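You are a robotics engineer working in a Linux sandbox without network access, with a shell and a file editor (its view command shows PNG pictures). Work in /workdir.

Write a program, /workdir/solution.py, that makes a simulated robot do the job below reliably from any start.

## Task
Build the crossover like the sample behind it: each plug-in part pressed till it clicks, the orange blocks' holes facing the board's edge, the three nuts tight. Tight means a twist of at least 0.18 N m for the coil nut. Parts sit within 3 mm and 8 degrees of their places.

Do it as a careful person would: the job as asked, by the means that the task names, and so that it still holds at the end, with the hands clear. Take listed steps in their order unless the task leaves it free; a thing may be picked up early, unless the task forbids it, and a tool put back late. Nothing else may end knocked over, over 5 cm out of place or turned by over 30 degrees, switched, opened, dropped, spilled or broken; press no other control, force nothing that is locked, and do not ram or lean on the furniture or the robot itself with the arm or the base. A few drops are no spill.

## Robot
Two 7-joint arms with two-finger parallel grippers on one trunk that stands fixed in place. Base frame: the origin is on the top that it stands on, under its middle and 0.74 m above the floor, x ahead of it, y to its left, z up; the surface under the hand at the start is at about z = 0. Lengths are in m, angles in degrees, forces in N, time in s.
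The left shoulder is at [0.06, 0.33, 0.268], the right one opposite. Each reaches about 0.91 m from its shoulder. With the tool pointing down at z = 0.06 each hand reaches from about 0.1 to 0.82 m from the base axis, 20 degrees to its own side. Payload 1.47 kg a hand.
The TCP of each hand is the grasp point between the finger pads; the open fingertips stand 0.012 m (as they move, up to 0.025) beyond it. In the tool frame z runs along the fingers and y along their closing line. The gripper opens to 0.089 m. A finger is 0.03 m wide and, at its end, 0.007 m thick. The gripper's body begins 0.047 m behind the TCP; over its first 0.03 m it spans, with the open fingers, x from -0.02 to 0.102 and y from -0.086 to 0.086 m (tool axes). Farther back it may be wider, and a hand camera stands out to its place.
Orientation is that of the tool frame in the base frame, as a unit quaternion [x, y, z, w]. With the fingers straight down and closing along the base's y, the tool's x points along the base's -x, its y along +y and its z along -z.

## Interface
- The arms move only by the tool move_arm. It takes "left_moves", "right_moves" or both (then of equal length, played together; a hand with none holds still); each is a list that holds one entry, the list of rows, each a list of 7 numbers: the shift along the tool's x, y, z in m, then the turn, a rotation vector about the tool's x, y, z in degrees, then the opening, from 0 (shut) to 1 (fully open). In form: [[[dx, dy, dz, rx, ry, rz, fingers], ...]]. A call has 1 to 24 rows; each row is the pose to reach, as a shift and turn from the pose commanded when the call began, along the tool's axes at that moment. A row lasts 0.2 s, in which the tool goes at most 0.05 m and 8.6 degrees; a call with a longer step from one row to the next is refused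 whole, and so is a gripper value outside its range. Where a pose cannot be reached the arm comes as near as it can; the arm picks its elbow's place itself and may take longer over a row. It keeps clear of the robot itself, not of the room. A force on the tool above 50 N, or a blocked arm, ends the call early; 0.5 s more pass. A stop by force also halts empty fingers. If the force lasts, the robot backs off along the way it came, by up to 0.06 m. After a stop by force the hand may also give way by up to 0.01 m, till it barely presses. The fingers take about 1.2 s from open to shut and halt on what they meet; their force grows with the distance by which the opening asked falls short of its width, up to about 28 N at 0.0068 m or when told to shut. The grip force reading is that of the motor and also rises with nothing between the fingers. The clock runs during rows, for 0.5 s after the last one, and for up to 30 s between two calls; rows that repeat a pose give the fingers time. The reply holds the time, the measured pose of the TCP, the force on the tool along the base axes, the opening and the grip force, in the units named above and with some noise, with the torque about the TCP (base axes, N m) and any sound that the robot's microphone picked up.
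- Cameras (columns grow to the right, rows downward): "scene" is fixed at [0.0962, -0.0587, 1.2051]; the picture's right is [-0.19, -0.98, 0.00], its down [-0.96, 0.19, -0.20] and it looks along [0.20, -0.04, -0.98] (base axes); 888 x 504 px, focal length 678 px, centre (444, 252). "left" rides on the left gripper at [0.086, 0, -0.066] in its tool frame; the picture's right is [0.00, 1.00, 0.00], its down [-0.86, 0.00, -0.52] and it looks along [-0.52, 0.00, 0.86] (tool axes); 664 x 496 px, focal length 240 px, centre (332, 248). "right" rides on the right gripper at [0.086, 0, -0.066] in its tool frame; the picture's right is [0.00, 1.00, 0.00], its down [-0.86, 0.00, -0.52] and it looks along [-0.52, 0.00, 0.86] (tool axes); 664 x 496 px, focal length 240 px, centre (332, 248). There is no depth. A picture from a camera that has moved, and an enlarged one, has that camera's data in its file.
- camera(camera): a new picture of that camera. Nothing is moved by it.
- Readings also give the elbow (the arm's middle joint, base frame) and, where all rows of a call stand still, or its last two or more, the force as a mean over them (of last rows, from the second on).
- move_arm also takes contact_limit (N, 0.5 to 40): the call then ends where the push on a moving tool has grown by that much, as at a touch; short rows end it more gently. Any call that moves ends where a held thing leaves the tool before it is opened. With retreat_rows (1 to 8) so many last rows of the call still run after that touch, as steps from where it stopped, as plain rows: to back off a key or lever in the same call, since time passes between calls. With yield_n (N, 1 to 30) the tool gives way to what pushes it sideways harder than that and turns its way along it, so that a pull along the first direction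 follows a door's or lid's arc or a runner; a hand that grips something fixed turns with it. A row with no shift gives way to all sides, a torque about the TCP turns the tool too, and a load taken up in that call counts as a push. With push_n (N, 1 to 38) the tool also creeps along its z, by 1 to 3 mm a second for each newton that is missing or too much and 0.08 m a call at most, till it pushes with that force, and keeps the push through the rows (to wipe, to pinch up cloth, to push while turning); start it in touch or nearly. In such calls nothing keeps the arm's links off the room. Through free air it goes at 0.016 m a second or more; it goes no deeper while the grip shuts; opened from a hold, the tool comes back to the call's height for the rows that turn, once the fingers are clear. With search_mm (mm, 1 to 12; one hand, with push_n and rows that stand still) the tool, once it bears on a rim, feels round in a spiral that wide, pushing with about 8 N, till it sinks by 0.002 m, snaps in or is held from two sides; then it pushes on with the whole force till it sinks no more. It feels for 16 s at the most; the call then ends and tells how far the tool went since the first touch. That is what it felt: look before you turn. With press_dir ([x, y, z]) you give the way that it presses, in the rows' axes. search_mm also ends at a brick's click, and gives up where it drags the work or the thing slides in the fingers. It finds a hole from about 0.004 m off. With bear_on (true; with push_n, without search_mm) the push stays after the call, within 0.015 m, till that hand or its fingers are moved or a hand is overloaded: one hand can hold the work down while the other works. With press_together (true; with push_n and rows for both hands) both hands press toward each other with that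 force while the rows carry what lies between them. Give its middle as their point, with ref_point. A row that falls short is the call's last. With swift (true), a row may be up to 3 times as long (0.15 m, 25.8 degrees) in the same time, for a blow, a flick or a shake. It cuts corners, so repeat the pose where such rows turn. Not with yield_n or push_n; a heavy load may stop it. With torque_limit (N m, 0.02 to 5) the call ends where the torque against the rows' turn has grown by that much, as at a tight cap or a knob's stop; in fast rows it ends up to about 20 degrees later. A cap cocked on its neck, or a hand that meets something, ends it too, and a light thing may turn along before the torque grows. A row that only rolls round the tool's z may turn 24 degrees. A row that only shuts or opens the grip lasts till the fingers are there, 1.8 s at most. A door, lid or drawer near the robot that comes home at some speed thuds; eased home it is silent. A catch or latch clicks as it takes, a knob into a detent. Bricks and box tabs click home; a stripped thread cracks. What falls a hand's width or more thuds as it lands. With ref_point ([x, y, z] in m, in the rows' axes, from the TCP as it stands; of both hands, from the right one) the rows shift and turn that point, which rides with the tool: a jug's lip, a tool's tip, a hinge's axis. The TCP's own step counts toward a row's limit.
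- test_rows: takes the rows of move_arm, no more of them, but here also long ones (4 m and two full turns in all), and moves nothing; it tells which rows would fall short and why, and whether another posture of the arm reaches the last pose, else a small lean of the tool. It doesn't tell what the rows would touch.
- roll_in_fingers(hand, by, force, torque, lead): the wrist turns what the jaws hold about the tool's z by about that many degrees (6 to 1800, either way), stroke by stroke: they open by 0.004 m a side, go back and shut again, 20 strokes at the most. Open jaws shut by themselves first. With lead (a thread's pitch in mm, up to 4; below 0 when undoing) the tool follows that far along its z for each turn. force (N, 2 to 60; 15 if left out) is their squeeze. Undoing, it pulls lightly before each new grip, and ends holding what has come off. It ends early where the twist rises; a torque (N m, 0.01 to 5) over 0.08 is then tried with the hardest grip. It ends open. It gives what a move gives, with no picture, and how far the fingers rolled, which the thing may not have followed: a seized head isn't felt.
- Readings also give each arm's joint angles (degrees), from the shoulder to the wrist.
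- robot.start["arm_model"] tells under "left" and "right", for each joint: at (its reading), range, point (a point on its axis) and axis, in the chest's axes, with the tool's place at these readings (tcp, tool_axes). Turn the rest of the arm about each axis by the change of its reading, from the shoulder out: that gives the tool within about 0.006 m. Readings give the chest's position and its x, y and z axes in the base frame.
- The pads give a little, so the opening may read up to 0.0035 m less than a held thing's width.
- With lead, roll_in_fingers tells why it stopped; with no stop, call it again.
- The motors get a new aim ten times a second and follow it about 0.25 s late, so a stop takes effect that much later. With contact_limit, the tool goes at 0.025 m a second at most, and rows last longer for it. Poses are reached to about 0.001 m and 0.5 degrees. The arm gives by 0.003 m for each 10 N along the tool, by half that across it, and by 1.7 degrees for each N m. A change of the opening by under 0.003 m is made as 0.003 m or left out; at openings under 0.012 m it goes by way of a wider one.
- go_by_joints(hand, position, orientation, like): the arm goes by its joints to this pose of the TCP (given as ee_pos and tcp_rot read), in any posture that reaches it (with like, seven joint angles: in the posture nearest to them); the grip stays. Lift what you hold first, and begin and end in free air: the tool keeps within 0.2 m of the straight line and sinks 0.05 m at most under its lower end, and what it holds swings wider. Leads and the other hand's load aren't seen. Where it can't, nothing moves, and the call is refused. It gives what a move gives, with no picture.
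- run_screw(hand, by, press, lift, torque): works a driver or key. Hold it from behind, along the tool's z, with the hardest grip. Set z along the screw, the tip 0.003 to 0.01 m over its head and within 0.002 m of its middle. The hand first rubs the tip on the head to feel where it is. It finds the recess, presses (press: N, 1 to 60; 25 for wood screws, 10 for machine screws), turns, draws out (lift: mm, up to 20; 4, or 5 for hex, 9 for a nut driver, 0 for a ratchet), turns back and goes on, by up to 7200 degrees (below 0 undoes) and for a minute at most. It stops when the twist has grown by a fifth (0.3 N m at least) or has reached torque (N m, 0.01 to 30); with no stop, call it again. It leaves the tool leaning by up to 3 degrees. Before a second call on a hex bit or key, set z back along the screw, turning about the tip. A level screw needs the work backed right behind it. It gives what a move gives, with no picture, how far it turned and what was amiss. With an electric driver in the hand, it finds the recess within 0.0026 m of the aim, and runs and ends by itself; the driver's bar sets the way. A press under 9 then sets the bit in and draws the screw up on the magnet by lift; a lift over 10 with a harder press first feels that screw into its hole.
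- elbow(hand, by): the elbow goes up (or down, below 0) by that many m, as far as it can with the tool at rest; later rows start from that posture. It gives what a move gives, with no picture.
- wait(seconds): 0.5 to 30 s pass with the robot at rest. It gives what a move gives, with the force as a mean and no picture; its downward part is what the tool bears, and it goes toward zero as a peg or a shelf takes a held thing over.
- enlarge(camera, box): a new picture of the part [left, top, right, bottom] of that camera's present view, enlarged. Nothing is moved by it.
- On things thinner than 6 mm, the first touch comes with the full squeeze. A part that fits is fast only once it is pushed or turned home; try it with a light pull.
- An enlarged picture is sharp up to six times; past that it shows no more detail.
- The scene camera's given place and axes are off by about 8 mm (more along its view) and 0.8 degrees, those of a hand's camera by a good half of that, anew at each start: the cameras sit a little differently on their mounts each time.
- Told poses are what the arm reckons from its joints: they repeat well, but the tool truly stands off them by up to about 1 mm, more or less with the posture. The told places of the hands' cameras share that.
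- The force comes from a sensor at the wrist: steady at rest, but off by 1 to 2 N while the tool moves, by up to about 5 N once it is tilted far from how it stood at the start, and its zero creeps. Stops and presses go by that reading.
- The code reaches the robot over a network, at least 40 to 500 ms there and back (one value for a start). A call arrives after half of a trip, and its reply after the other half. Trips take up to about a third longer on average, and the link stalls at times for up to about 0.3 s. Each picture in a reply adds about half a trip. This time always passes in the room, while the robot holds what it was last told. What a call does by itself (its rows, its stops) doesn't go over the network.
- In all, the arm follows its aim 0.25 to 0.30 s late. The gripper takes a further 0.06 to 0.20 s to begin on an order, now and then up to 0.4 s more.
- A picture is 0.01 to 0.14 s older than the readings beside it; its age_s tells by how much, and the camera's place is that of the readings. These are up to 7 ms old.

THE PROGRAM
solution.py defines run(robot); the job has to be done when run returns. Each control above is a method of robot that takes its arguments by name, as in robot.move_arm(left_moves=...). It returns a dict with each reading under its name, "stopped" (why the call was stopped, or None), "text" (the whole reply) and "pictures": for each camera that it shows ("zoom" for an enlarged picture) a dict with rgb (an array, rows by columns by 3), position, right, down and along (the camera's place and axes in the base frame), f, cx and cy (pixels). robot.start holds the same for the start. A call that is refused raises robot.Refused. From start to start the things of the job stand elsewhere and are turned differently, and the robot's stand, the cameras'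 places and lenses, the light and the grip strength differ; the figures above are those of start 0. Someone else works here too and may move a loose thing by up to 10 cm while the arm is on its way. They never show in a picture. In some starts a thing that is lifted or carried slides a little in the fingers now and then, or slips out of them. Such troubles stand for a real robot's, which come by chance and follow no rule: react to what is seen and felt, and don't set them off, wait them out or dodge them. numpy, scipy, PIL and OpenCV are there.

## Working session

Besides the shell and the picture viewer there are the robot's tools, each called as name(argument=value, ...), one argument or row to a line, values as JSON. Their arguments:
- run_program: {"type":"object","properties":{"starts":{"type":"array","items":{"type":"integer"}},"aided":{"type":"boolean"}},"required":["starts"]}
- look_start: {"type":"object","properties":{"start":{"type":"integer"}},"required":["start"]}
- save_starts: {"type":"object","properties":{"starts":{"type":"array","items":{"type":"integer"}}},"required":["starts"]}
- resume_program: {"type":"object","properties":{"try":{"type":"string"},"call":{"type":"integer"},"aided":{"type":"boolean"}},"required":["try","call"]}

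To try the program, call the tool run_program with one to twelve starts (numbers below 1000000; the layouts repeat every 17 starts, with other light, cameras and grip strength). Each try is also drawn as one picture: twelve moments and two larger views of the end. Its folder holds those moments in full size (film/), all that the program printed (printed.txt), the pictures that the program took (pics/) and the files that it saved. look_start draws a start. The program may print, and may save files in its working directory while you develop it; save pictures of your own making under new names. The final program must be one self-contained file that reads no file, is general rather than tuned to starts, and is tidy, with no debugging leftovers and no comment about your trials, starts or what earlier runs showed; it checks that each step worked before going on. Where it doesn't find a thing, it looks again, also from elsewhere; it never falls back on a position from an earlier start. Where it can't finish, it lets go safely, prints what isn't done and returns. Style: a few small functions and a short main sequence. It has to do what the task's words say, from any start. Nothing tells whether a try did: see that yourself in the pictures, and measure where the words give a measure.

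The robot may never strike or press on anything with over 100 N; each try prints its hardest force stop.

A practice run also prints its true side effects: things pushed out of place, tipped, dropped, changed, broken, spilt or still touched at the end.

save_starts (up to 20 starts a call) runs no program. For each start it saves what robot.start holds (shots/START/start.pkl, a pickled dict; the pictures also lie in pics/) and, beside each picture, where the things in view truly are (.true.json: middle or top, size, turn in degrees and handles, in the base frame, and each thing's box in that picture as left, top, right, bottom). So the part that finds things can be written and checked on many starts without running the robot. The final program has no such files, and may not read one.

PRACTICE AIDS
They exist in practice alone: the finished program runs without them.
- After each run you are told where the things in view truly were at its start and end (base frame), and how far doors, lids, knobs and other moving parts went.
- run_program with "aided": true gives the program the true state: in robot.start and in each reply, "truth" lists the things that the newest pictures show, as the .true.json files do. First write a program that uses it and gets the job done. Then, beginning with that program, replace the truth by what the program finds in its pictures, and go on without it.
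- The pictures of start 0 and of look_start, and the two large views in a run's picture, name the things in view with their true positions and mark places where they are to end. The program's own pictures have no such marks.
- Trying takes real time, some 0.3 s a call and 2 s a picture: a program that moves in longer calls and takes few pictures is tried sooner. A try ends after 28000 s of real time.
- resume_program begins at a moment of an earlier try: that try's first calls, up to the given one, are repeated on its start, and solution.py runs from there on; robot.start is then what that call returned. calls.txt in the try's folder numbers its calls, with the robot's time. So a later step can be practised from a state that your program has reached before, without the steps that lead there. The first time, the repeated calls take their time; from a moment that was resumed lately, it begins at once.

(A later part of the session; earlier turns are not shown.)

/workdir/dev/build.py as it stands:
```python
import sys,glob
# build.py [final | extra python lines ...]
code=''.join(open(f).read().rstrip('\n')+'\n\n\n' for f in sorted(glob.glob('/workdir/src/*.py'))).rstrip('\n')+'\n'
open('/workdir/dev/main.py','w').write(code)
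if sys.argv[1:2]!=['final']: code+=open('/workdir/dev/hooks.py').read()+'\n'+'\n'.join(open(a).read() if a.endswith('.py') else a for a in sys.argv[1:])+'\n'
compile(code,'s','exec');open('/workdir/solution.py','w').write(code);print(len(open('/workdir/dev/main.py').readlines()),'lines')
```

run_program(
  starts=[1051,1085,1119,1136,1020,1037,1049,1035,1047],
  aided=true,
)

```text
start 1051: the program ran to its end; ended at 484 s after 315 calls; force stops 0; side effects: none; picture: runs/061_start1051/film.png
truly, at the start (base frame, m): crossover board middle [0.247, -0.051, 0.026], turned -89.0 degrees; large coil middle [0.395, 0.363, 0.016], turned -160.0 degrees; medium coil middle [0.157, 0.161, 0.014], turned 45.0 degrees; small coil middle [0.411, 0.053, 0.011], turned 54.0 degrees; coil nut middle [0.378, 0.134, 0.009], turned -158.0 degrees; coil nut middle [0.36, 0.215, 0.009], turned -70.0 degrees; coil nut middle [0.444, 0.167, 0.009], turned -83.0 degrees; round capacitor middle [0.403, -0.109, 0.013], turned -16.0 degrees; round capacitor middle [0.196, -0.34, 0.013], turned 102.0 degrees; film capacitor middle [0.302, -0.519, 0.009], turned -30.0 degrees; film capacitor middle [0.324, -0.434, 0.007], turned 32.0 degrees; power resistor middle [0.077, -0.259, 0.006], turned 7.0 degrees; power resistor middle [0.068, -0.08, 0.006], turned -140.0 degrees; terminal block middle [0.107, -0.143, 0.008], turned 148.0 degrees; terminal block middle [0.242, -0.343, 0.011], turned -94.0 degrees; terminal block middle [0.322, -0.297, 0.011], turned -33.0 degrees
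truly, at the end (base frame, m): crossover board middle [0.247, -0.051, 0.026], turned -89.0 degrees; large coil middle [0.395, 0.363, 0.016], turned -160.0 degrees; medium coil middle [0.157, 0.161, 0.014], turned 45.0 degrees; small coil middle [0.411, 0.053, 0.011], turned 54.0 degrees; coil nut middle [0.378, 0.134, 0.009], turned -158.0 degrees; coil nut middle [0.36, 0.215, 0.009], turned -70.0 degrees; coil nut middle [0.444, 0.167, 0.009], turned -83.0 degrees; round capacitor middle [0.403, -0.109, 0.013], turned -16.0 degrees; round capacitor middle [0.196, -0.34, 0.013], turned 102.0 degrees; film capacitor middle [0.302, -0.519, 0.009], turned -30.0 degrees; film capacitor middle [0.324, -0.434, 0.007], turned 32.0 degrees; power resistor middle [0.259, -0.162, 0.019], turned -89.0 degrees; power resistor middle [0.221, -0.163, 0.019], turned -89.0 degrees; terminal block middle [0.107, -0.143, 0.008], turned 148.0 degrees; terminal block middle [0.242, -0.343, 0.011], turned -94.0 degrees; terminal block middle [0.322, -0.297, 0.011], turned -33.0 degrees
Setback: found no way to bring the power resistor to its place
Setback: found no power resistor where one seemed to be
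Setback: found no way to bring the power resistor to its place
Setback: found no way to bring the power resistor to its place

start 1085: the program ran to its end; ended at 484 s after 316 calls; force stops 0; side effects: none; picture: runs/061_start1085/film.png
truly, at the start (base frame, m): crossover board middle [0.247, -0.051, 0.026], turned -89.0 degrees; large coil middle [0.395, 0.362, 0.016], turned -160.0 degrees; medium coil middle [0.157, 0.161, 0.014], turned 45.0 degrees; small coil middle [0.411, 0.053, 0.011], turned 54.0 degrees; coil nut middle [0.378, 0.134, 0.009], turned -158.0 degrees; coil nut middle [0.36, 0.215, 0.009], turned -70.0 degrees; coil nut middle [0.444, 0.167, 0.009], turned -83.0 degrees; round capacitor middle [0.403, -0.109, 0.013], turned -16.0 degrees; round capacitor middle [0.196, -0.34, 0.013], turned 102.0 degrees; film capacitor middle [0.302, -0.519, 0.009], turned -30.0 degrees; film capacitor middle [0.324, -0.434, 0.007], turned 32.0 degrees; power resistor middle [0.077, -0.259, 0.006], turned 7.0 degrees; power resistor middle [0.068, -0.08, 0.006], turned -140.0 degrees; terminal block middle [0.107, -0.143, 0.008], turned 148.0 degrees; terminal block middle [0.242, -0.343, 0.011], turned -94.0 degrees; terminal block middle [0.322, -0.297, 0.011], turned -33.0 degrees
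truly, at the end (base frame, m): crossover board middle [0.247, -0.051, 0.026], turned -89.0 degrees; large coil middle [0.395, 0.362, 0.016], turned -160.0 degrees; medium coil middle [0.157, 0.161, 0.014], turned 45.0 degrees; small coil middle [0.411, 0.053, 0.011], turned 54.0 degrees; coil nut middle [0.378, 0.134, 0.009], turned -158.0 degrees; coil nut middle [0.36, 0.215, 0.009], turned -70.0 degrees; coil nut middle [0.444, 0.167, 0.009], turned -83.0 degrees; round capacitor middle [0.403, -0.109, 0.013], turned -16.0 degrees; round capacitor middle [0.196, -0.34, 0.013], turned 102.0 degrees; film capacitor middle [0.302, -0.519, 0.009], turned -30.0 degrees; film capacitor middle [0.324, -0.434, 0.007], turned 32.0 degrees; power resistor middle [0.259, -0.162, 0.019], turned 91.0 degrees; power resistor middle [0.221, -0.163, 0.019], turned -89.0 degrees; terminal block middle [0.107, -0.143, 0.008], turned 148.0 degrees; terminal block middle [0.242, -0.343, 0.011], turned -94.0 degrees; terminal block middle [0.322, -0.297, 0.011], turned -33.0 degrees
Setback: found no way to bring the power resistor to its place
Setback: found no way to bring the power resistor to its place
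Setback: found no way to bring the power resistor to its place
Setback: found no way to bring the power resistor to its place

start 1119: the program ran to its end; ended at 497 s after 290 calls; force stops 0; side effects: none; picture: runs/061_start1119/film.png
truly, at the start (base frame, m): crossover board middle [0.247, -0.051, 0.026], turned -89.0 degrees; large coil middle [0.395, 0.362, 0.016], turned -160.0 degrees; medium coil middle [0.157, 0.161, 0.014], turned 45.0 degrees; small coil middle [0.411, 0.053, 0.011], turned 54.0 degrees; coil nut middle [0.378, 0.134, 0.009], turned -158.0 degrees; coil nut middle [0.36, 0.215, 0.009], turned -70.0 degrees; coil nut middle [0.444, 0.167, 0.009], turned -83.0 degrees; round capacitor middle [0.403, -0.109, 0.013], turned -16.0 degrees; round capacitor middle [0.196, -0.34, 0.013], turned 102.0 degrees; film capacitor middle [0.302, -0.519, 0.009], turned -30.0 degrees; film capacitor middle [0.324, -0.434, 0.007], turned 32.0 degrees; power resistor middle [0.077, -0.259, 0.006], turned 7.0 degrees; power resistor middle [0.068, -0.08, 0.006], turned -140.0 degrees; terminal block middle [0.107, -0.143, 0.008], turned 148.0 degrees; terminal block middle [0.242, -0.343, 0.011], turned -94.0 degrees; terminal block middle [0.322, -0.297, 0.011], turned -33.0 degrees
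truly, at the end (base frame, m): crossover board middle [0.247, -0.051, 0.026], turned -89.0 degrees; large coil middle [0.395, 0.362, 0.016], turned -160.0 degrees; medium coil middle [0.157, 0.161, 0.014], turned 45.0 degrees; small coil middle [0.411, 0.053, 0.011], turned 54.0 degrees; coil nut middle [0.378, 0.134, 0.009], turned -158.0 degrees; coil nut middle [0.36, 0.215, 0.009], turned -70.0 degrees; coil nut middle [0.444, 0.167, 0.009], turned -83.0 degrees; round capacitor middle [0.403, -0.109, 0.013], turned -16.0 degrees; round capacitor middle [0.196, -0.34, 0.013], turned 102.0 degrees; film capacitor middle [0.302, -0.519, 0.009], turned -30.0 degrees; film capacitor middle [0.324, -0.434, 0.007], turned 32.0 degrees; power resistor middle [0.259, -0.162, 0.019], turned -89.0 degrees; power resistor middle [0.221, -0.163, 0.019], turned -89.0 degrees; terminal block middle [0.107, -0.143, 0.008], turned 148.0 degrees; terminal block middle [0.242, -0.343, 0.011], turned -94.0 degrees; terminal block middle [0.322, -0.297, 0.011], turned -33.0 degrees
Setback: found no way to bring the power resistor to its place
Setback: found no way to bring the power resistor to its place
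Setback: found no way to bring the power resistor to its place

start 1136: the program ran to its end; ended at 549 s after 304 calls; force stops 0; side effects: none; picture: runs/061_start1136/film.png
truly, at the start (base frame, m): crossover board middle [0.247, -0.051, 0.026], turned -89.0 degrees; large coil middle [0.395, 0.363, 0.016], turned -160.0 degrees; medium coil middle [0.157, 0.161, 0.014], turned 45.0 degrees; small coil middle [0.411, 0.053, 0.011], turned 54.0 degrees; coil nut middle [0.378, 0.134, 0.009], turned -158.0 degrees; coil nut middle [0.36, 0.215, 0.009], turned -70.0 degrees; coil nut middle [0.444, 0.167, 0.009], turned -83.0 degrees; round capacitor middle [0.403, -0.109, 0.013], turned -16.0 degrees; round capacitor middle [0.196, -0.34, 0.013], turned 102.0 degrees; film capacitor middle [0.302, -0.519, 0.009], turned -30.0 degrees; film capacitor middle [0.324, -0.434, 0.007], turned 32.0 degrees; power resistor middle [0.077, -0.259, 0.006], turned 7.0 degrees; power resistor middle [0.068, -0.08, 0.006], turned -140.0 degrees; terminal block middle [0.107, -0.143, 0.008], turned 148.0 degrees; terminal block middle [0.242, -0.343, 0.011], turned -94.0 degrees; terminal block middle [0.322, -0.297, 0.011], turned -33.0 degrees
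truly, at the end (base frame, m): crossover board middle [0.247, -0.051, 0.026], turned -89.0 degrees; large coil middle [0.395, 0.363, 0.016], turned -160.0 degrees; medium coil middle [0.157, 0.161, 0.014], turned 45.0 degrees; small coil middle [0.411, 0.053, 0.011], turned 54.0 degrees; coil nut middle [0.378, 0.134, 0.009], turned -158.0 degrees; coil nut middle [0.36, 0.215, 0.009], turned -70.0 degrees; coil nut middle [0.444, 0.167, 0.009], turned -83.0 degrees; round capacitor middle [0.403, -0.109, 0.013], turned -16.0 degrees; round capacitor middle [0.196, -0.34, 0.013], turned 102.0 degrees; film capacitor middle [0.302, -0.519, 0.009], turned -30.0 degrees; film capacitor middle [0.324, -0.434, 0.007], turned 32.0 degrees; power resistor middle [0.259, -0.162, 0.019], turned -89.0 degrees; power resistor middle [0.221, -0.163, 0.019], turned 91.0 degrees; terminal block middle [0.107, -0.143, 0.008], turned 148.0 degrees; terminal block middle [0.242, -0.343, 0.011], turned -94.0 degrees; terminal block middle [0.322, -0.297, 0.011], turned -33.0 degrees
Setback: found no way to bring the power resistor to its place
Setback: found no way to bring the power resistor to its place
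Setback: found no way to bring the power resistor to its place

start 1020: the program ran to its end; ended at 713 s after 388 calls; force stops 0; side effects: none; picture: runs/061_start1020/film.png
truly, at the start (base frame, m): crossover board middle [0.253, -0.121, 0.026], turned -89.0 degrees; large coil middle [0.107, -0.129, 0.016], turned -177.0 degrees; medium coil middle [0.178, 0.098, 0.014], turned 33.0 degrees; small coil middle [0.165, 0.265, 0.011], turned 178.0 degrees; coil nut middle [0.372, 0.061, 0.009], turned -75.0 degrees; coil nut middle [0.272, 0.158, 0.009], turned -109.0 degrees; coil nut middle [0.401, 0.27, 0.009], turned -167.0 degrees; round capacitor middle [0.339, -0.521, 0.013], turned 37.0 degrees; film capacitor middle [0.371, -0.349, 0.009], turned 159.0 degrees; film capacitor middle [0.423, -0.497, 0.007], turned -168.0 degrees; power resistor middle [0.153, -0.379, 0.006], turned -31.0 degrees; power resistor middle [0.429, 0.182, 0.006], turned -16.0 degrees; terminal block middle [0.107, -0.243, 0.011], turned -88.0 degrees; terminal block middle [0.278, -0.323, 0.011], turned -101.0 degrees; terminal block middle [0.295, -0.366, 0.008], turned -167.0 degrees; level link middle [0.349, -0.585, 0.007], turned -33.0 degrees
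truly, at the end (base frame, m): crossover board middle [0.253, -0.122, 0.026], turned -89.0 degrees; large coil middle [0.107, -0.129, 0.016], turned -177.0 degrees; medium coil middle [0.178, 0.098, 0.014], turned 33.0 degrees; small coil middle [0.165, 0.265, 0.011], turned 178.0 degrees; coil nut middle [0.372, 0.061, 0.009], turned -75.0 degrees; coil nut middle [0.272, 0.158, 0.009], turned -109.0 degrees; coil nut middle [0.401, 0.27, 0.009], turned -167.0 degrees; round capacitor middle [0.053, -0.438, 0.013], turned -17.0 degrees; round capacitor middle [0.339, -0.521, 0.013], turned 37.0 degrees; film capacitor middle [0.371, -0.349, 0.009], turned 159.0 degrees; film capacitor middle [0.423, -0.497, 0.007], turned -168.0 degrees; power resistor middle [0.153, -0.379, 0.006], turned -31.0 degrees; power resistor middle [0.429, 0.182, 0.006], turned -16.0 degrees; terminal block middle [0.182, -0.053, 0.021], turned -89.0 degrees; terminal block middle [0.183, -0.105, 0.021], turned -89.0 degrees; terminal block middle [0.181, -0.001, 0.021], turned -89.0 degrees
Setback: found no way to bring the terminal block to its place
Setback: found no way to bring the terminal block to its place
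Setback: found no way to bring the terminal block to its place
Setback: found no way to bring the terminal block to its place

start 1037: the program ran to its end; ended at 383 s after 242 calls; force stops 0; side effects: none; picture: runs/061_start1037/film.png
truly, at the start (base frame, m): crossover board middle [0.253, -0.121, 0.026], turned -89.0 degrees; large coil middle [0.107, -0.129, 0.016], turned -177.0 degrees; medium coil middle [0.178, 0.098, 0.014], turned 33.0 degrees; small coil middle [0.165, 0.265, 0.011], turned 178.0 degrees; coil nut middle [0.372, 0.061, 0.009], turned -75.0 degrees; coil nut middle [0.272, 0.158, 0.009], turned -109.0 degrees; coil nut middle [0.401, 0.27, 0.009], turned -167.0 degrees; round capacitor middle [0.339, -0.521, 0.013], turned 37.0 degrees; film capacitor middle [0.371, -0.349, 0.009], turned 159.0 degrees; film capacitor middle [0.423, -0.497, 0.007], turned -168.0 degrees; power resistor middle [0.153, -0.379, 0.006], turned -31.0 degrees; power resistor middle [0.429, 0.182, 0.006], turned -16.0 degrees; terminal block middle [0.107, -0.243, 0.011], turned -88.0 degrees; terminal block middle [0.278, -0.323, 0.011], turned -101.0 degrees; terminal block middle [0.295, -0.366, 0.008], turned -167.0 degrees; level link middle [0.349, -0.585, 0.007], turned -33.0 degrees
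truly, at the end (base frame, m): crossover board middle [0.253, -0.122, 0.026], turned -89.0 degrees; large coil middle [0.104, -0.121, 0.016], turned -178.0 degrees; medium coil middle [0.178, 0.098, 0.014], turned 33.0 degrees; small coil middle [0.165, 0.265, 0.011], turned 178.0 degrees; coil nut middle [0.372, 0.061, 0.009], turned -75.0 degrees; coil nut middle [0.272, 0.158, 0.009], turned -109.0 degrees; coil nut middle [0.401, 0.27, 0.009], turned -167.0 degrees; round capacitor middle [0.053, -0.438, 0.013], turned -17.0 degrees; round capacitor middle [0.339, -0.521, 0.013], turned 37.0 degrees; film capacitor middle [0.371, -0.349, 0.009], turned 159.0 degrees; film capacitor middle [0.423, -0.497, 0.007], turned -168.0 degrees; power resistor middle [0.153, -0.379, 0.006], turned -31.0 degrees; power resistor middle [0.429, 0.182, 0.006], turned -16.0 degrees; terminal block middle [0.182, -0.053, 0.021], turned -89.0 degrees; terminal block middle [0.182, -0.105, 0.021], turned -89.0 degrees; terminal block middle [0.181, -0.001, 0.021], turned -89.0 degrees
Setback: found no way to bring the terminal block to its place
Setback: found no way to bring the terminal block to its place

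start 1049: the program ran to its end; ended at 410 s after 242 calls; force stops 0; side effects: none; picture: runs/061_start1049/film.png
truly, at the start (base frame, m): crossover board middle [0.264, 0.021, 0.026], turned -86.0 degrees; large coil middle [0.188, 0.406, 0.016], turned -76.0 degrees; medium coil middle [0.615, 0.226, 0.014], turned -176.0 degrees; small coil middle [0.368, 0.272, 0.011], turned 74.0 degrees; coil nut middle [0.305, 0.298, 0.009], turned -125.0 degrees; coil nut middle [0.465, 0.226, 0.009], turned -75.0 degrees; coil nut middle [0.426, 0.39, 0.009], turned -34.0 degrees; round capacitor middle [0.193, -0.211, 0.013], turned 44.0 degrees; round capacitor middle [0.279, -0.449, 0.013], turned -53.0 degrees; film capacitor middle [0.416, -0.174, 0.009], turned -159.0 degrees; film capacitor middle [0.062, -0.248, 0.007], turned -31.0 degrees; power resistor middle [0.377, -0.339, 0.006], turned -139.0 degrees; power resistor middle [0.22, 0.221, 0.006], turned 149.0 degrees; terminal block middle [0.342, -0.169, 0.008], turned 119.0 degrees; terminal block middle [0.32, -0.222, 0.011], turned -120.0 degrees; terminal block middle [0.269, -0.337, 0.008], turned -50.0 degrees
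truly, at the end (base frame, m): crossover board middle [0.264, 0.021, 0.026], turned -86.0 degrees; large coil middle [0.188, 0.406, 0.016], turned -76.0 degrees; medium coil middle [0.615, 0.226, 0.014], turned -176.0 degrees; small coil middle [0.368, 0.272, 0.011], turned 74.0 degrees; coil nut middle [0.305, 0.298, 0.009], turned -125.0 degrees; coil nut middle [0.465, 0.226, 0.009], turned -75.0 degrees; coil nut middle [0.426, 0.39, 0.009], turned -34.0 degrees; round capacitor middle [0.193, -0.211, 0.013], turned 44.0 degrees; round capacitor middle [0.279, -0.449, 0.013], turned -53.0 degrees; film capacitor middle [0.416, -0.174, 0.009], turned -159.0 degrees; film capacitor middle [0.256, -0.025, 0.022], turned 94.0 degrees; power resistor middle [0.377, -0.339, 0.006], turned -139.0 degrees; power resistor middle [0.22, 0.221, 0.006], turned 149.0 degrees; terminal block middle [0.342, -0.169, 0.008], turned 119.0 degrees; terminal block middle [0.32, -0.222, 0.011], turned -120.0 degrees; terminal block middle [0.269, -0.337, 0.008], turned -50.0 degrees
Setback: found no way to bring the red film capacitor to its place
Setback: found no way to bring the red film capacitor to its place
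Setback: found no way to bring the red film capacitor to its place
Setback: found no way to bring the red film capacitor to its place
Setback: the red film capacitor is no longer there

start 1035: the program ran to its end; ended at 197 s after 123 calls; force stops 0; side effects: none; picture: runs/061_start1035/film.png
truly, at the start (base frame, m): crossover board middle [0.272, 0.083, 0.026], turned -98.0 degrees; large coil middle [0.296, 0.475, 0.016], turned -115.0 degrees; medium coil middle [0.564, 0.325, 0.014], turned -54.0 degrees; small coil middle [0.087, 0.226, 0.011], turned -112.0 degrees; coil nut middle [0.355, 0.304, 0.009], turned -98.0 degrees; coil nut middle [0.417, 0.373, 0.009], turned -32.0 degrees; coil nut middle [0.497, 0.385, 0.009], turned 73.0 degrees; round capacitor middle [0.403, -0.201, 0.013], turned 3.0 degrees; round capacitor middle [0.429, 0.064, 0.013], turned 110.0 degrees; film capacitor middle [0.319, -0.332, 0.009], turned 51.0 degrees; film capacitor middle [0.454, -0.248, 0.007], turned -179.0 degrees; power resistor middle [0.506, -0.339, 0.006], turned -89.0 degrees; power resistor middle [0.547, 0.224, 0.006], turned 163.0 degrees; terminal block middle [0.327, -0.13, 0.011], turned -66.0 degrees; terminal block middle [0.449, -0.115, 0.008], turned -155.0 degrees; terminal block middle [0.136, -0.208, 0.008], turned -30.0 degrees
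truly, at the end (base frame, m): crossover board middle [0.272, 0.083, 0.026], turned -98.0 degrees; large coil middle [0.296, 0.475, 0.016], turned -115.0 degrees; medium coil middle [0.564, 0.325, 0.014], turned -54.0 degrees; small coil middle [0.316, -0.001, 0.021], turned -112.0 degrees; coil nut middle [0.355, 0.304, 0.009], turned -98.0 degrees; coil nut middle [0.417, 0.373, 0.009], turned -32.0 degrees; coil nut middle [0.497, 0.385, 0.009], turned 73.0 degrees; round capacitor middle [0.403, -0.201, 0.013], turned 3.0 degrees; round capacitor middle [0.429, 0.064, 0.013], turned 110.0 degrees; film capacitor middle [0.319, -0.332, 0.009], turned 51.0 degrees; film capacitor middle [0.454, -0.248, 0.007], turned -179.0 degrees; power resistor middle [0.506, -0.339, 0.006], turned -89.0 degrees; power resistor middle [0.547, 0.224, 0.006], turned 163.0 degrees; terminal block middle [0.327, -0.13, 0.011], turned -66.0 degrees; terminal block middle [0.449, -0.115, 0.008], turned -155.0 degrees; terminal block middle [0.136, -0.208, 0.008], turned -30.0 degrees
Setback: found no way to bring the small coil to its place
Setback: the small coil is no longer there
Setback: found no way to bring the small coil to its place

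start 1047: the program ran to its end; ended at 486 s after 311 calls; force stops 0; side effects: none; picture: runs/061_start1047/film.png
truly, at the start (base frame, m): crossover board middle [0.308, 0.036, 0.026], turned 97.0 degrees; large coil middle [0.189, 0.39, 0.016], turned -83.0 degrees; medium coil middle [0.09, 0.189, 0.014], turned 151.0 degrees; small coil middle [0.494, 0.458, 0.011], turned -163.0 degrees; coil nut middle [0.316, 0.281, 0.009], turned -7.0 degrees; coil nut middle [0.318, 0.356, 0.009], turned -122.0 degrees; coil nut middle [0.422, 0.302, 0.009], turned 41.0 degrees; round capacitor middle [0.574, -0.265, 0.013], turned -96.0 degrees; round capacitor middle [0.246, -0.237, 0.013], turned -85.0 degrees; film capacitor middle [0.129, -0.029, 0.009], turned 63.0 degrees; film capacitor middle [0.426, -0.356, 0.007], turned 23.0 degrees; power resistor middle [0.38, -0.285, 0.006], turned -33.0 degrees; power resistor middle [0.42, 0.361, 0.006], turned 5.0 degrees; terminal block middle [0.159, -0.159, 0.011], turned -99.0 degrees; terminal block middle [0.349, -0.159, 0.008], turned -58.0 degrees; terminal block middle [0.293, -0.341, 0.011], turned -32.0 degrees
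truly, at the end (base frame, m): crossover board middle [0.308, 0.036, 0.026], turned 97.0 degrees; large coil middle [0.189, 0.39, 0.016], turned -83.0 degrees; medium coil middle [0.09, 0.189, 0.014], turned 151.0 degrees; small coil middle [0.494, 0.458, 0.011], turned -163.0 degrees; coil nut middle [0.316, 0.281, 0.009], turned -7.0 degrees; coil nut middle [0.318, 0.356, 0.009], turned -122.0 degrees; coil nut middle [0.422, 0.302, 0.009], turned 41.0 degrees; round capacitor middle [0.336, -0.083, 0.031], turned 157.0 degrees; round capacitor middle [0.329, -0.032, 0.031], turned -43.0 degrees; film capacitor middle [0.129, -0.029, 0.009], turned 63.0 degrees; film capacitor middle [0.426, -0.356, 0.007], turned 23.0 degrees; power resistor middle [0.38, -0.285, 0.006], turned -33.0 degrees; power resistor middle [0.42, 0.361, 0.006], turned 5.0 degrees; terminal block middle [0.159, -0.159, 0.011], turned -99.0 degrees; terminal block middle [0.349, -0.159, 0.008], turned -58.0 degrees; terminal block middle [0.293, -0.341, 0.011], turned -32.0 degrees
Setback: found no way to bring the round capacitor to its place
Setback: found no way to bring the round capacitor to its place
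Setback: the round capacitor slipped out
```

```bash
cd /workdir; for s in 1051 1085 1119 1136 1020 1049; do echo == $s; grep -B3 -h "DRAGGED\|PULLED" runs/061_start$s/log.txt | grep -v "likely\|plan none" | cut -c1-190; done
```

```text
== 1051
[187 280s 282r] inspected [  77.9 -260.3    6. ] x7.3 top[ 0.1 -1.  -0. ] flips 1 [('power res', array([-0.9,  1.3, -0. ]), 7.0, 90)]
[194 294s 292r]    . move_arm right  [  96.  -242.5   33.1] F [-2.1, -0.2, 7.8] w0.0 j7 92 ['pushn']
[196 300s 297r]   DRAGGED True [  77.9 -260.3    6. ] right pull [32.5 56.3  0. ]
--
[211 319s 318r] inspected [  84.7 -242.2    6. ] x1.4 top[ 0. -1.  0.] flips 1 [('power res', array([ 0.3,  0.2, -0. ]), 1.0, 90)]
[216 333s 330r]    PULL-IN short [ 0.2  0.7 -0.2] None right [ 83. -15.   1. 173.  -5.  56.  -3.] open 64.0
[220 340s 336r]   PULLED True [  84.7 -242.2    6. ] right pull [-1.1 45.   0. ]
== 1085
[171 264s 263r]    . move_arm right  [  93.  -240.5   32.4] F [0.0, -0.3, 11.0] w0.0 j7 90 ['pushn']
[172 266s 265r]    . move_arm right 18 [  93.  -219.    32.6] F [0.5, 0.2, 4.5] w0.0 j7 90 ['stopped in row 7 (right hand): touch']
[173 267s 266r]   DRAGGED True [  76.9 -260.     6. ] right pull [ 0. 65.  0.]
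--
[192 298s 292r]    . move_arm right 3 [  64.  -224.4   29.4] F [0.1, 0.5, -0.1] w67.7 j7 -21 ["right hand out of reach, approached as far as the arm can: row 12 (row 12: the arm would meet t
[192 298s 292r]    PULL-IN short [-8.3 12.1  0.1] None right [ 69. -20.  45. 174.   6.  55. -21.] open 67.05264122213018
[196 304s 296r]   PULLED True [  75.9 -241.5    6. ] right pull [-25.8  36.9   0. ]
--
[226 346s 337r] inspected [  76.  -241.7    6. ] x10.4 top[ 0.2 -1.   0. ] flips 1 [('power res', array([ 1. , -0.3, -0. ]), 10.0, 90)]
[230 360s 349r]    . move_arm right  [  85.8 -232.5   32.7] F [1.6, -0.8, 11.7] w0.0 j7 95 ['pushn']
[232 366s 355r]   DRAGGED True [  76.  -241.7    6. ] right pull [46. 46.  0.]
== 1119
[176 293s 290r] inspected [  77.9 -260.     6. ] x7.7 top[ 0.1 -1.   0. ] flips 1 [('power res', array([-0.9,  1. , -0. ]), 7.0, 90)]
[183 310s 303r]    . move_arm right  [  96.3 -241.5   32.6] F [-0.6, -0.6, 9.0] w0.0 j7 91 ['pushn']
[185 315s 307r]   DRAGGED True [  77.9 -260.     6. ] right pull [32.5 56.3  0. ]
--
[193 328s 322r] inspected [  81.9 -242.6    6. ] x1.4 top[ 0. -1.  0.] flips 1 [('power res', array([-0.9,  0.6, -0. ]), 1.0, 90)]
[198 344s 334r]    PULL-IN short [-0.5  0.6  0. ] None right [109. -16. -28. 173. -14.  58.   4.] open 64.0
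[202 352s 343r]   PULLED True [  81.9 -242.6    6. ] right pull [-1.1 45.   0. ]
== 1136
[185 321s 301r] inspected [  76.6 -260.2    6. ] x6.9 top[ 0.1 -1.   0. ] flips 1 [('power res', array([ 0.4,  1.2, -0. ]), 7.0, 90)]
[197 347s 323r]    . move_arm right  [  91.8 -241.2   32.3] F [-0.5, 0.2, 9.3] w0.0 j7 89 ['pushn']
[199 353s 329r]   DRAGGED True [  76.6 -260.2    6. ] right pull [16.8 62.8  0. ]
--
[207 366s 344r] inspected [  81.1 -232.9    6. ] x-0.6 top[-0. -1.  0.] flips 1 [('power res', array([ 0.9,  0.9, -0. ]), -1.0, 90)]
[211 381s 356r]    PULL-IN short [0.9 0.4 0. ] None right [ 79. -13.   6. 171.  -2.  56.  -4.] open 64.00000000000001
[215 389s 364r]   PULLED True [  81.1 -232.9    6. ] right pull [ 0.5 45.   0. ]
== 1020
[189 349s 348r] TROUBLE found no free way for the arm
[201 376s 369r]    . move_arm left  [ 103.7 -237.4   45.7] F [1.2, 2.7, 10.2] w0.0 j7 149 ['pushn']
[203 382s 375r]   DRAGGED True [ 106.4 -242.5   11. ] left pull [-32.5  56.3   0. ]
--
[239 445s 426r]    . move_arm right 3 [  86.1 -221.8   31.4] F [-0.1, 0.2, 0.3] w44.1 j7 -81 ["right hand out of reach, approached as far as the arm can: row 16 (row 16: the arm would meet t
[239 445s 426r]    PULL-IN short [-3.8  3.5  0.2] None right [-127.   93.  -81.  171.   65.   98.  -81.] open 43.48973739850153
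[243 451s 431r]   PULLED True [  95.7 -230.1   11. ] right pull [-34.5  28.9   0. ]
--
[269 494s 466r] inspected [  95.6 -230.    11. ] x-85.6 top[0. 0. 1.] flips 0 [('terminal ', array([ 1.4, -1. ,  0. ]), -86.0, 0)]
[283 525s 492r]    . move_arm right  [  83.7 -225.    42.3] F [0.3, -0.4, 11.7] w0.0 j7 68 ['pushn']
[285 530s 497r]   DRAGGED True [  95.6 -230.    11. ] right pull [-46.  46.   0.]
== 1049
[96 169s 149r] REFUSED go_by_joints it found no way there; nothing moved {'position': [-0.09, -0.1, 0.37], 'like': [96.53, -54.5, 11.54, 138.83, 18.88, 80.66, 6.17]}
[103 184s 158r]    . move_arm right 3 [  48.6 -228.5   30.3] F [-0.6, 0.1, 0.5] w50.0 j7 -20 ["right hand out of reach, approached as far as the arm can: row 12 (row 12: the arm would meet t
[103 184s 158r]    PULL-IN short [-9.  13.  -0.6] None right [ 73. -21.  46. 173.   9.  56. -20.] open 49.542056236612076
[107 189s 162r]   PULLED True [  61.8 -247.5    7. ] right pull [-25.8  36.9   0. ]
--
[132 230s 197r]    . move_arm left 3 [  68.9 -234.3   31. ] F [0.5, -0.3, 0.3] w42.7 j7 66 ["left hand out of reach, approached as far as the arm can: row 14 (row 14: the arm would meet the 
[132 230s 197r]    PULL-IN short [ 3.5  7.2 -0.3] None left [-84.  28.  -5. 120. -86.  16. -66.] open 43.00000000000001
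[136 236s 201r]   PULLED True [  61.6 -248.     7. ] left pull [22.6 38.9  0. ]
--
[149 254s 217r] inspected [  61.7 -248.4    7. ] x-30.2 top[-0.5 -0.9 -0. ] flips 1 [('film capa', array([ 0.3,  0.4, -0. ]), -31.0, 90)]
[153 266s 227r]    . move_arm right  [  64.1 -231.8   34.4] F [-1.4, -0.6, 9.7] w0.0 j7 90 ['pushn']
[155 271s 233r]   DRAGGED True [  61.7 -248.4    7. ] right pull [16.8 62.8  0. ]
```

```bash
cd /workdir; python dev/build.py final; awk 'length>120{print FILENAME": "FNR}' solution.py; python -m pyflakes solution.py 2>&1 | head; cp solution.py bak/final062.py; cp -r src bak/src062; cat src/a_geometry.py src/b_parts.py
```

```text
1675 lines
python3.13: No module named pyflakes
"""Assembles the loudspeaker crossover like the sample that stands behind it.

Lengths are in millimetres and angles in degrees; a pose is a 4x4 matrix in the base frame.
"""
from dataclasses import dataclass
from itertools import chain, islice, pairwise, product

import cv2
import numpy as np
from numpy.linalg import inv, norm
from scipy.optimize import least_squares
from scipy.spatial.transform import Rotation


class Trouble(Exception):
    """A step did not work out: look again and try anew."""


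class Astray(Trouble):
    """An arm came to its pose in another posture than was planned."""


# ---------------------------------------------------------------- geometry

def shift(x=0.0, y=0.0, z=0.0):
    pose = np.eye(4)
    pose[:3, 3] = x, y, z
    return pose


def turn(axis, degrees):
    """The turn about a coordinate axis; an array of angles gives a stack of poses."""
    i, j = {"x": (1, 2), "y": (2, 0), "z": (0, 1)}[axis]
    angle = np.radians(degrees)
    pose = np.zeros(np.shape(angle) + (4, 4)) + np.eye(4)
    pose[..., i, i] = pose[..., j, j] = np.cos(angle)
    pose[..., j, i], pose[..., i, j] = np.sin(angle), -np.sin(angle)
    return pose


def pose_of(position, rotation):
    pose = shift(*position)
    pose[:3, :3] = rotation.as_matrix()
    return pose


def nudge(six):
    """The pose for a shift and a rotation vector."""
    return pose_of(six[:3], Rotation.from_rotvec(six[3:], degrees=True))


def six_of(pose):
    return np.r_[pose[:3, 3], Rotation.from_matrix(pose[:3, :3]).as_rotvec(degrees=True)]


def carry(pose, points):
    return np.asarray(points, float) @ pose[..., :3, :3].swapaxes(-1, -2) + pose[..., None, :3, 3]


def bearing(y, x):
    return np.degrees(np.arctan2(y, x))


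def facing(pose):
    """The bearing of a pose's most level axis."""
    return bearing(*pose[[1, 0], np.argmin(abs(pose[2, :3]))])


def apart(a, b):
    """The level distance between two poses."""
    return norm(a[:2, 3] - b[:2, 3])


def pointing(yaw, tilt):
    """Fingers down, then the hand leaned towards `yaw`; a positive tilt raises the camera's side."""
    return turn("z", yaw) @ turn("y", 180 + tilt)


def prism(pose, length, width, top, rounding=0.0):
    """An obstacle that stands on the table: an upright box with rounded corners."""
    return [*pose[:2, 3], *pose[:2, 0], length / 2 - rounding, width / 2 - rounding, rounding, top]


def gap_to_prisms(points, prisms):
    x, y, cos, sin, half_x, half_y, rounding, top = np.transpose(prisms)
    dx, dy = points[..., :1] - x, points[..., 1:2] - y
    along = np.maximum(abs(dx * cos + dy * sin) - half_x, 0)
    across = np.maximum(abs(dy * cos - dx * sin) - half_y, 0)
    level = np.maximum(np.sqrt(along ** 2 + across ** 2) - rounding, 0)
    return np.sqrt((level ** 2 + np.maximum(points[..., 2:3] - top, 0) ** 2).min(-1))


def gap_between(balls, others):
    """The narrowest gap between two sets of balls (x, y, z, radius)."""
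    offset = balls[..., :, None, :] - others[..., None, :, :] * [1, 1, 1, -1]
    return (norm(offset[..., :3], axis=-1) - offset[..., 3]).min((-1, -2))


def carry_balls(pose, balls):
    centres = carry(pose, balls[:, :3])
    return np.concatenate([centres, np.zeros(centres.shape[:-1] + (1,)) + balls[:, 3:]], -1)


# ---------------------------------------------------------------- the parts and their seats

HALF_TURN = turn("z", [0, 180])
ANY_TURN = turn("z", np.arange(0, 360, 30))


@dataclass(eq=False)
class Kind:
    """A kind of part. Its frame: x along its length, y through its thickness, z from foot to top."""
    name: str
    colour: str
    size: tuple
    alike: np.ndarray  # the turns that leave it as it was
    marks: tuple = ()  # print, screws or holes: (middle, size, share of ink)
    rims: tuple = ()  # a round part's circles: (radius, height above its middle)
    looks: np.ndarray = None  # the turns that leave it looking as it did, if there are more of them

    def __post_init__(self):
        self.size = np.array(self.size, float)
        self.looks = self.alike if self.looks is None else self.looks
        if self.rims:
            circle = turn("z", np.arange(0, 360, 7.5))[:, :3, 0]
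            self.corners = np.vstack([radius * circle + [0, 0, z] for radius, z in self.rims])
        else:
            bevelled = self.size / 2 - 0.6 * (1 - np.eye(3))
            self.corners = np.vstack([bevelled * signs for signs in product((-1, 1), repeat=3)])

    def extent(self, direction):
        """How far the part reaches from its middle along a direction in its own frame."""
        return (self.corners @ direction).max()

    def resting(self, x, y, turned):
        """Its pose on the table."""
        return shift(x, y, self.extent(-turned[2, :3])) @ turned

    def nearest(self, pose, old):
        """Of the poses that look like this one, that which is turned least from an old one."""
        return max(pose @ self.looks, key=lambda other: np.vdot(other[:3, :3], old[:3, :3]))

    def same_way(self, a, b):
        return np.vdot(self.nearest(a, b)[:3, :3], b[:3, :3]) > 2.8

    def round_from_above(self, pose):
        return bool(self.rims) and abs(pose[2, 2]) > 0.9

    def flips_needed(self, pose):
        """How many quarter turns it takes to stand the part on its foot."""
        return round(1 - (pose @ self.alike)[:, 2, 2].max())

    def obstacle(self, pose):
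        """The prism that holds the part."""
        frame = shift(*pose[:3, 3]) @ turn("z", facing(pose))
        reach = abs(carry(inv(frame) @ pose, self.corners)).max(0)
        rounding = reach[:2].min() if self.round_from_above(pose) else 0
        return prism(frame, 2 * reach[0], 2 * reach[1], pose[2, 3] + reach[2], rounding)


def printed(name, colour, size, text_height, text_size):
    marks = [((0, y, text_height), text_size, 0.25) for y in (-size[1] / 2, size[1] / 2)]
    return Kind(name, colour, size, HALF_TURN, marks)


def coil(name, width, height):
    return Kind(name, "coil", (width, width, height), np.r_[ANY_TURN, ANY_TURN @ turn("x", 180)],
                rims=[(width / 2, -height / 2), (width / 2, height / 2)])


BLOCK = Kind("terminal block", "orange", (24, 16, 22), turn("z", [0]),
             [((x, 2.5, 11), (3.5, 3, 0), 0.8) for x in (-6, 6)] + [((x, -8, 2.7), (4, 0, 5), 0.8) for x in (-6, 6)])
LINK = Kind("level link", "purple", (21, 13, 21), HALF_TURN,
            looks=np.vstack([HALF_TURN @ turn("y", angle) for angle in (0, 90, 180, 270)]))
RESISTOR = printed("power resistor", "white", (48, 12, 19), 3.3, (34, 0, 3.5))
YELLOW_FILM = printed("yellow film capacitor", "yellow", (38, 18, 31), 9.7, (27, 0, 3.5))
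RED_FILM = printed("red film capacitor", "red", (27, 14, 25), 6.6, (20, 0, 4.5))
CAN = Kind("round capacitor", "blue", (25, 25, 42), ANY_TURN, [((0, 0, 21), (11, 11, 0), 0.8)],
           [(11.7, -21), (12.5, -20), (12.5, 20), (11.7, 21)])
COILS = [coil("large coil", 58, 32), coil("medium coil", 48, 27), coil("small coil", 38, 22)]
NUT = Kind("coil nut", "yellow", (26, 26, 17), ANY_TURN, rims=[(8, -8.5), (12.9, -3.2), (12.9, 7.2)])
KINDS = [BLOCK, LINK, RESISTOR, YELLOW_FILM, RED_FILM, CAN, *COILS, NUT]

# The board's frame: x from IN towards +3 dB, y towards the coils, z = 0 on its top face.
BOARD_SIZE, BOARD_TOP = (299.2, 189.5), 9.6
RIM_HEIGHT, RIM_WALL, SOCKET_PLAY = 6, 2.6, 0.6
LINK_SLOTS = [(42, -68), (80, -68), (118, -68)]
SOCKETS = ([(BLOCK, x, -70, 0) for x in (-122, -70, -18)] + [(LINK, x, y, 90) for x, y in LINK_SLOTS]
           + [(RESISTOR, 112, 10, 0), (RESISTOR, 112, -28, 0), (RED_FILM, 45, -12, 0), (YELLOW_FILM, -12, -12, 0),
              (CAN, -122, -12, 0), (CAN, -70, -12, 0)])
STUDS = list(zip(COILS, (-102, -8, 78), (55, 55, 55)))
STUD_OVER_COIL, THREAD_PITCH, NUT_TURNS = 10.3, 1.0, 6
SAMPLE_ROW_HEIGHT, SAMPLE_EDGE_HEIGHT = 55, 35  # of the blocks on the sloping sample, and of its jutting edge
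SAMPLE_WIDTH, SAMPLE_BACK = 330, 235
SAMPLE_STEPS = [(-22, 75), (12, 122), (55, 172)]  # its height, from so far behind that row on


@dataclass(eq=False)
class Seat:
    """A place on the board and the part that belongs there."""
    kind: Kind
    pose: np.ndarray  # of the seated part, in the board's frame
    entry: float  # how far above that the part meets the rim or the stud
    needs: "Seat" = None
    filled: bool = False
    done: bool = False
    dragged: bool = False  # its part has just been dragged
    tries: int = 0


@dataclass(eq=False)
class Part:
    """A loose part, as it was seen from `distance` away."""
    kind: Kind
    pose: np.ndarray
    distance: float = 0
    tries: int = 0

    def outdoes(self, known):
        """Whether this sighting is better than an earlier one; the glint on a nut can pass for a resistor."""
        return self.distance < 1.1 * known.distance and not (self.kind is RESISTOR and known.kind is NUT)


def make_seats(link_slot):
    seats = [Seat(kind, shift(x, y, kind.size[2] / 2) @ turn("z", yaw), RIM_HEIGHT)
             for kind, x, y, yaw in SOCKETS if kind is not LINK or (x, y) == link_slot]
    coils = [Seat(kind, shift(x, y, kind.size[2] / 2), kind.size[2] + STUD_OVER_COIL) for kind, x, y in STUDS]
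    nuts = [Seat(NUT, seat.pose @ shift(z=(seat.kind.size[2] + NUT.size[2]) / 2), STUD_OVER_COIL, seat)
            for seat in coils]
    return seats + coils + nuts
```

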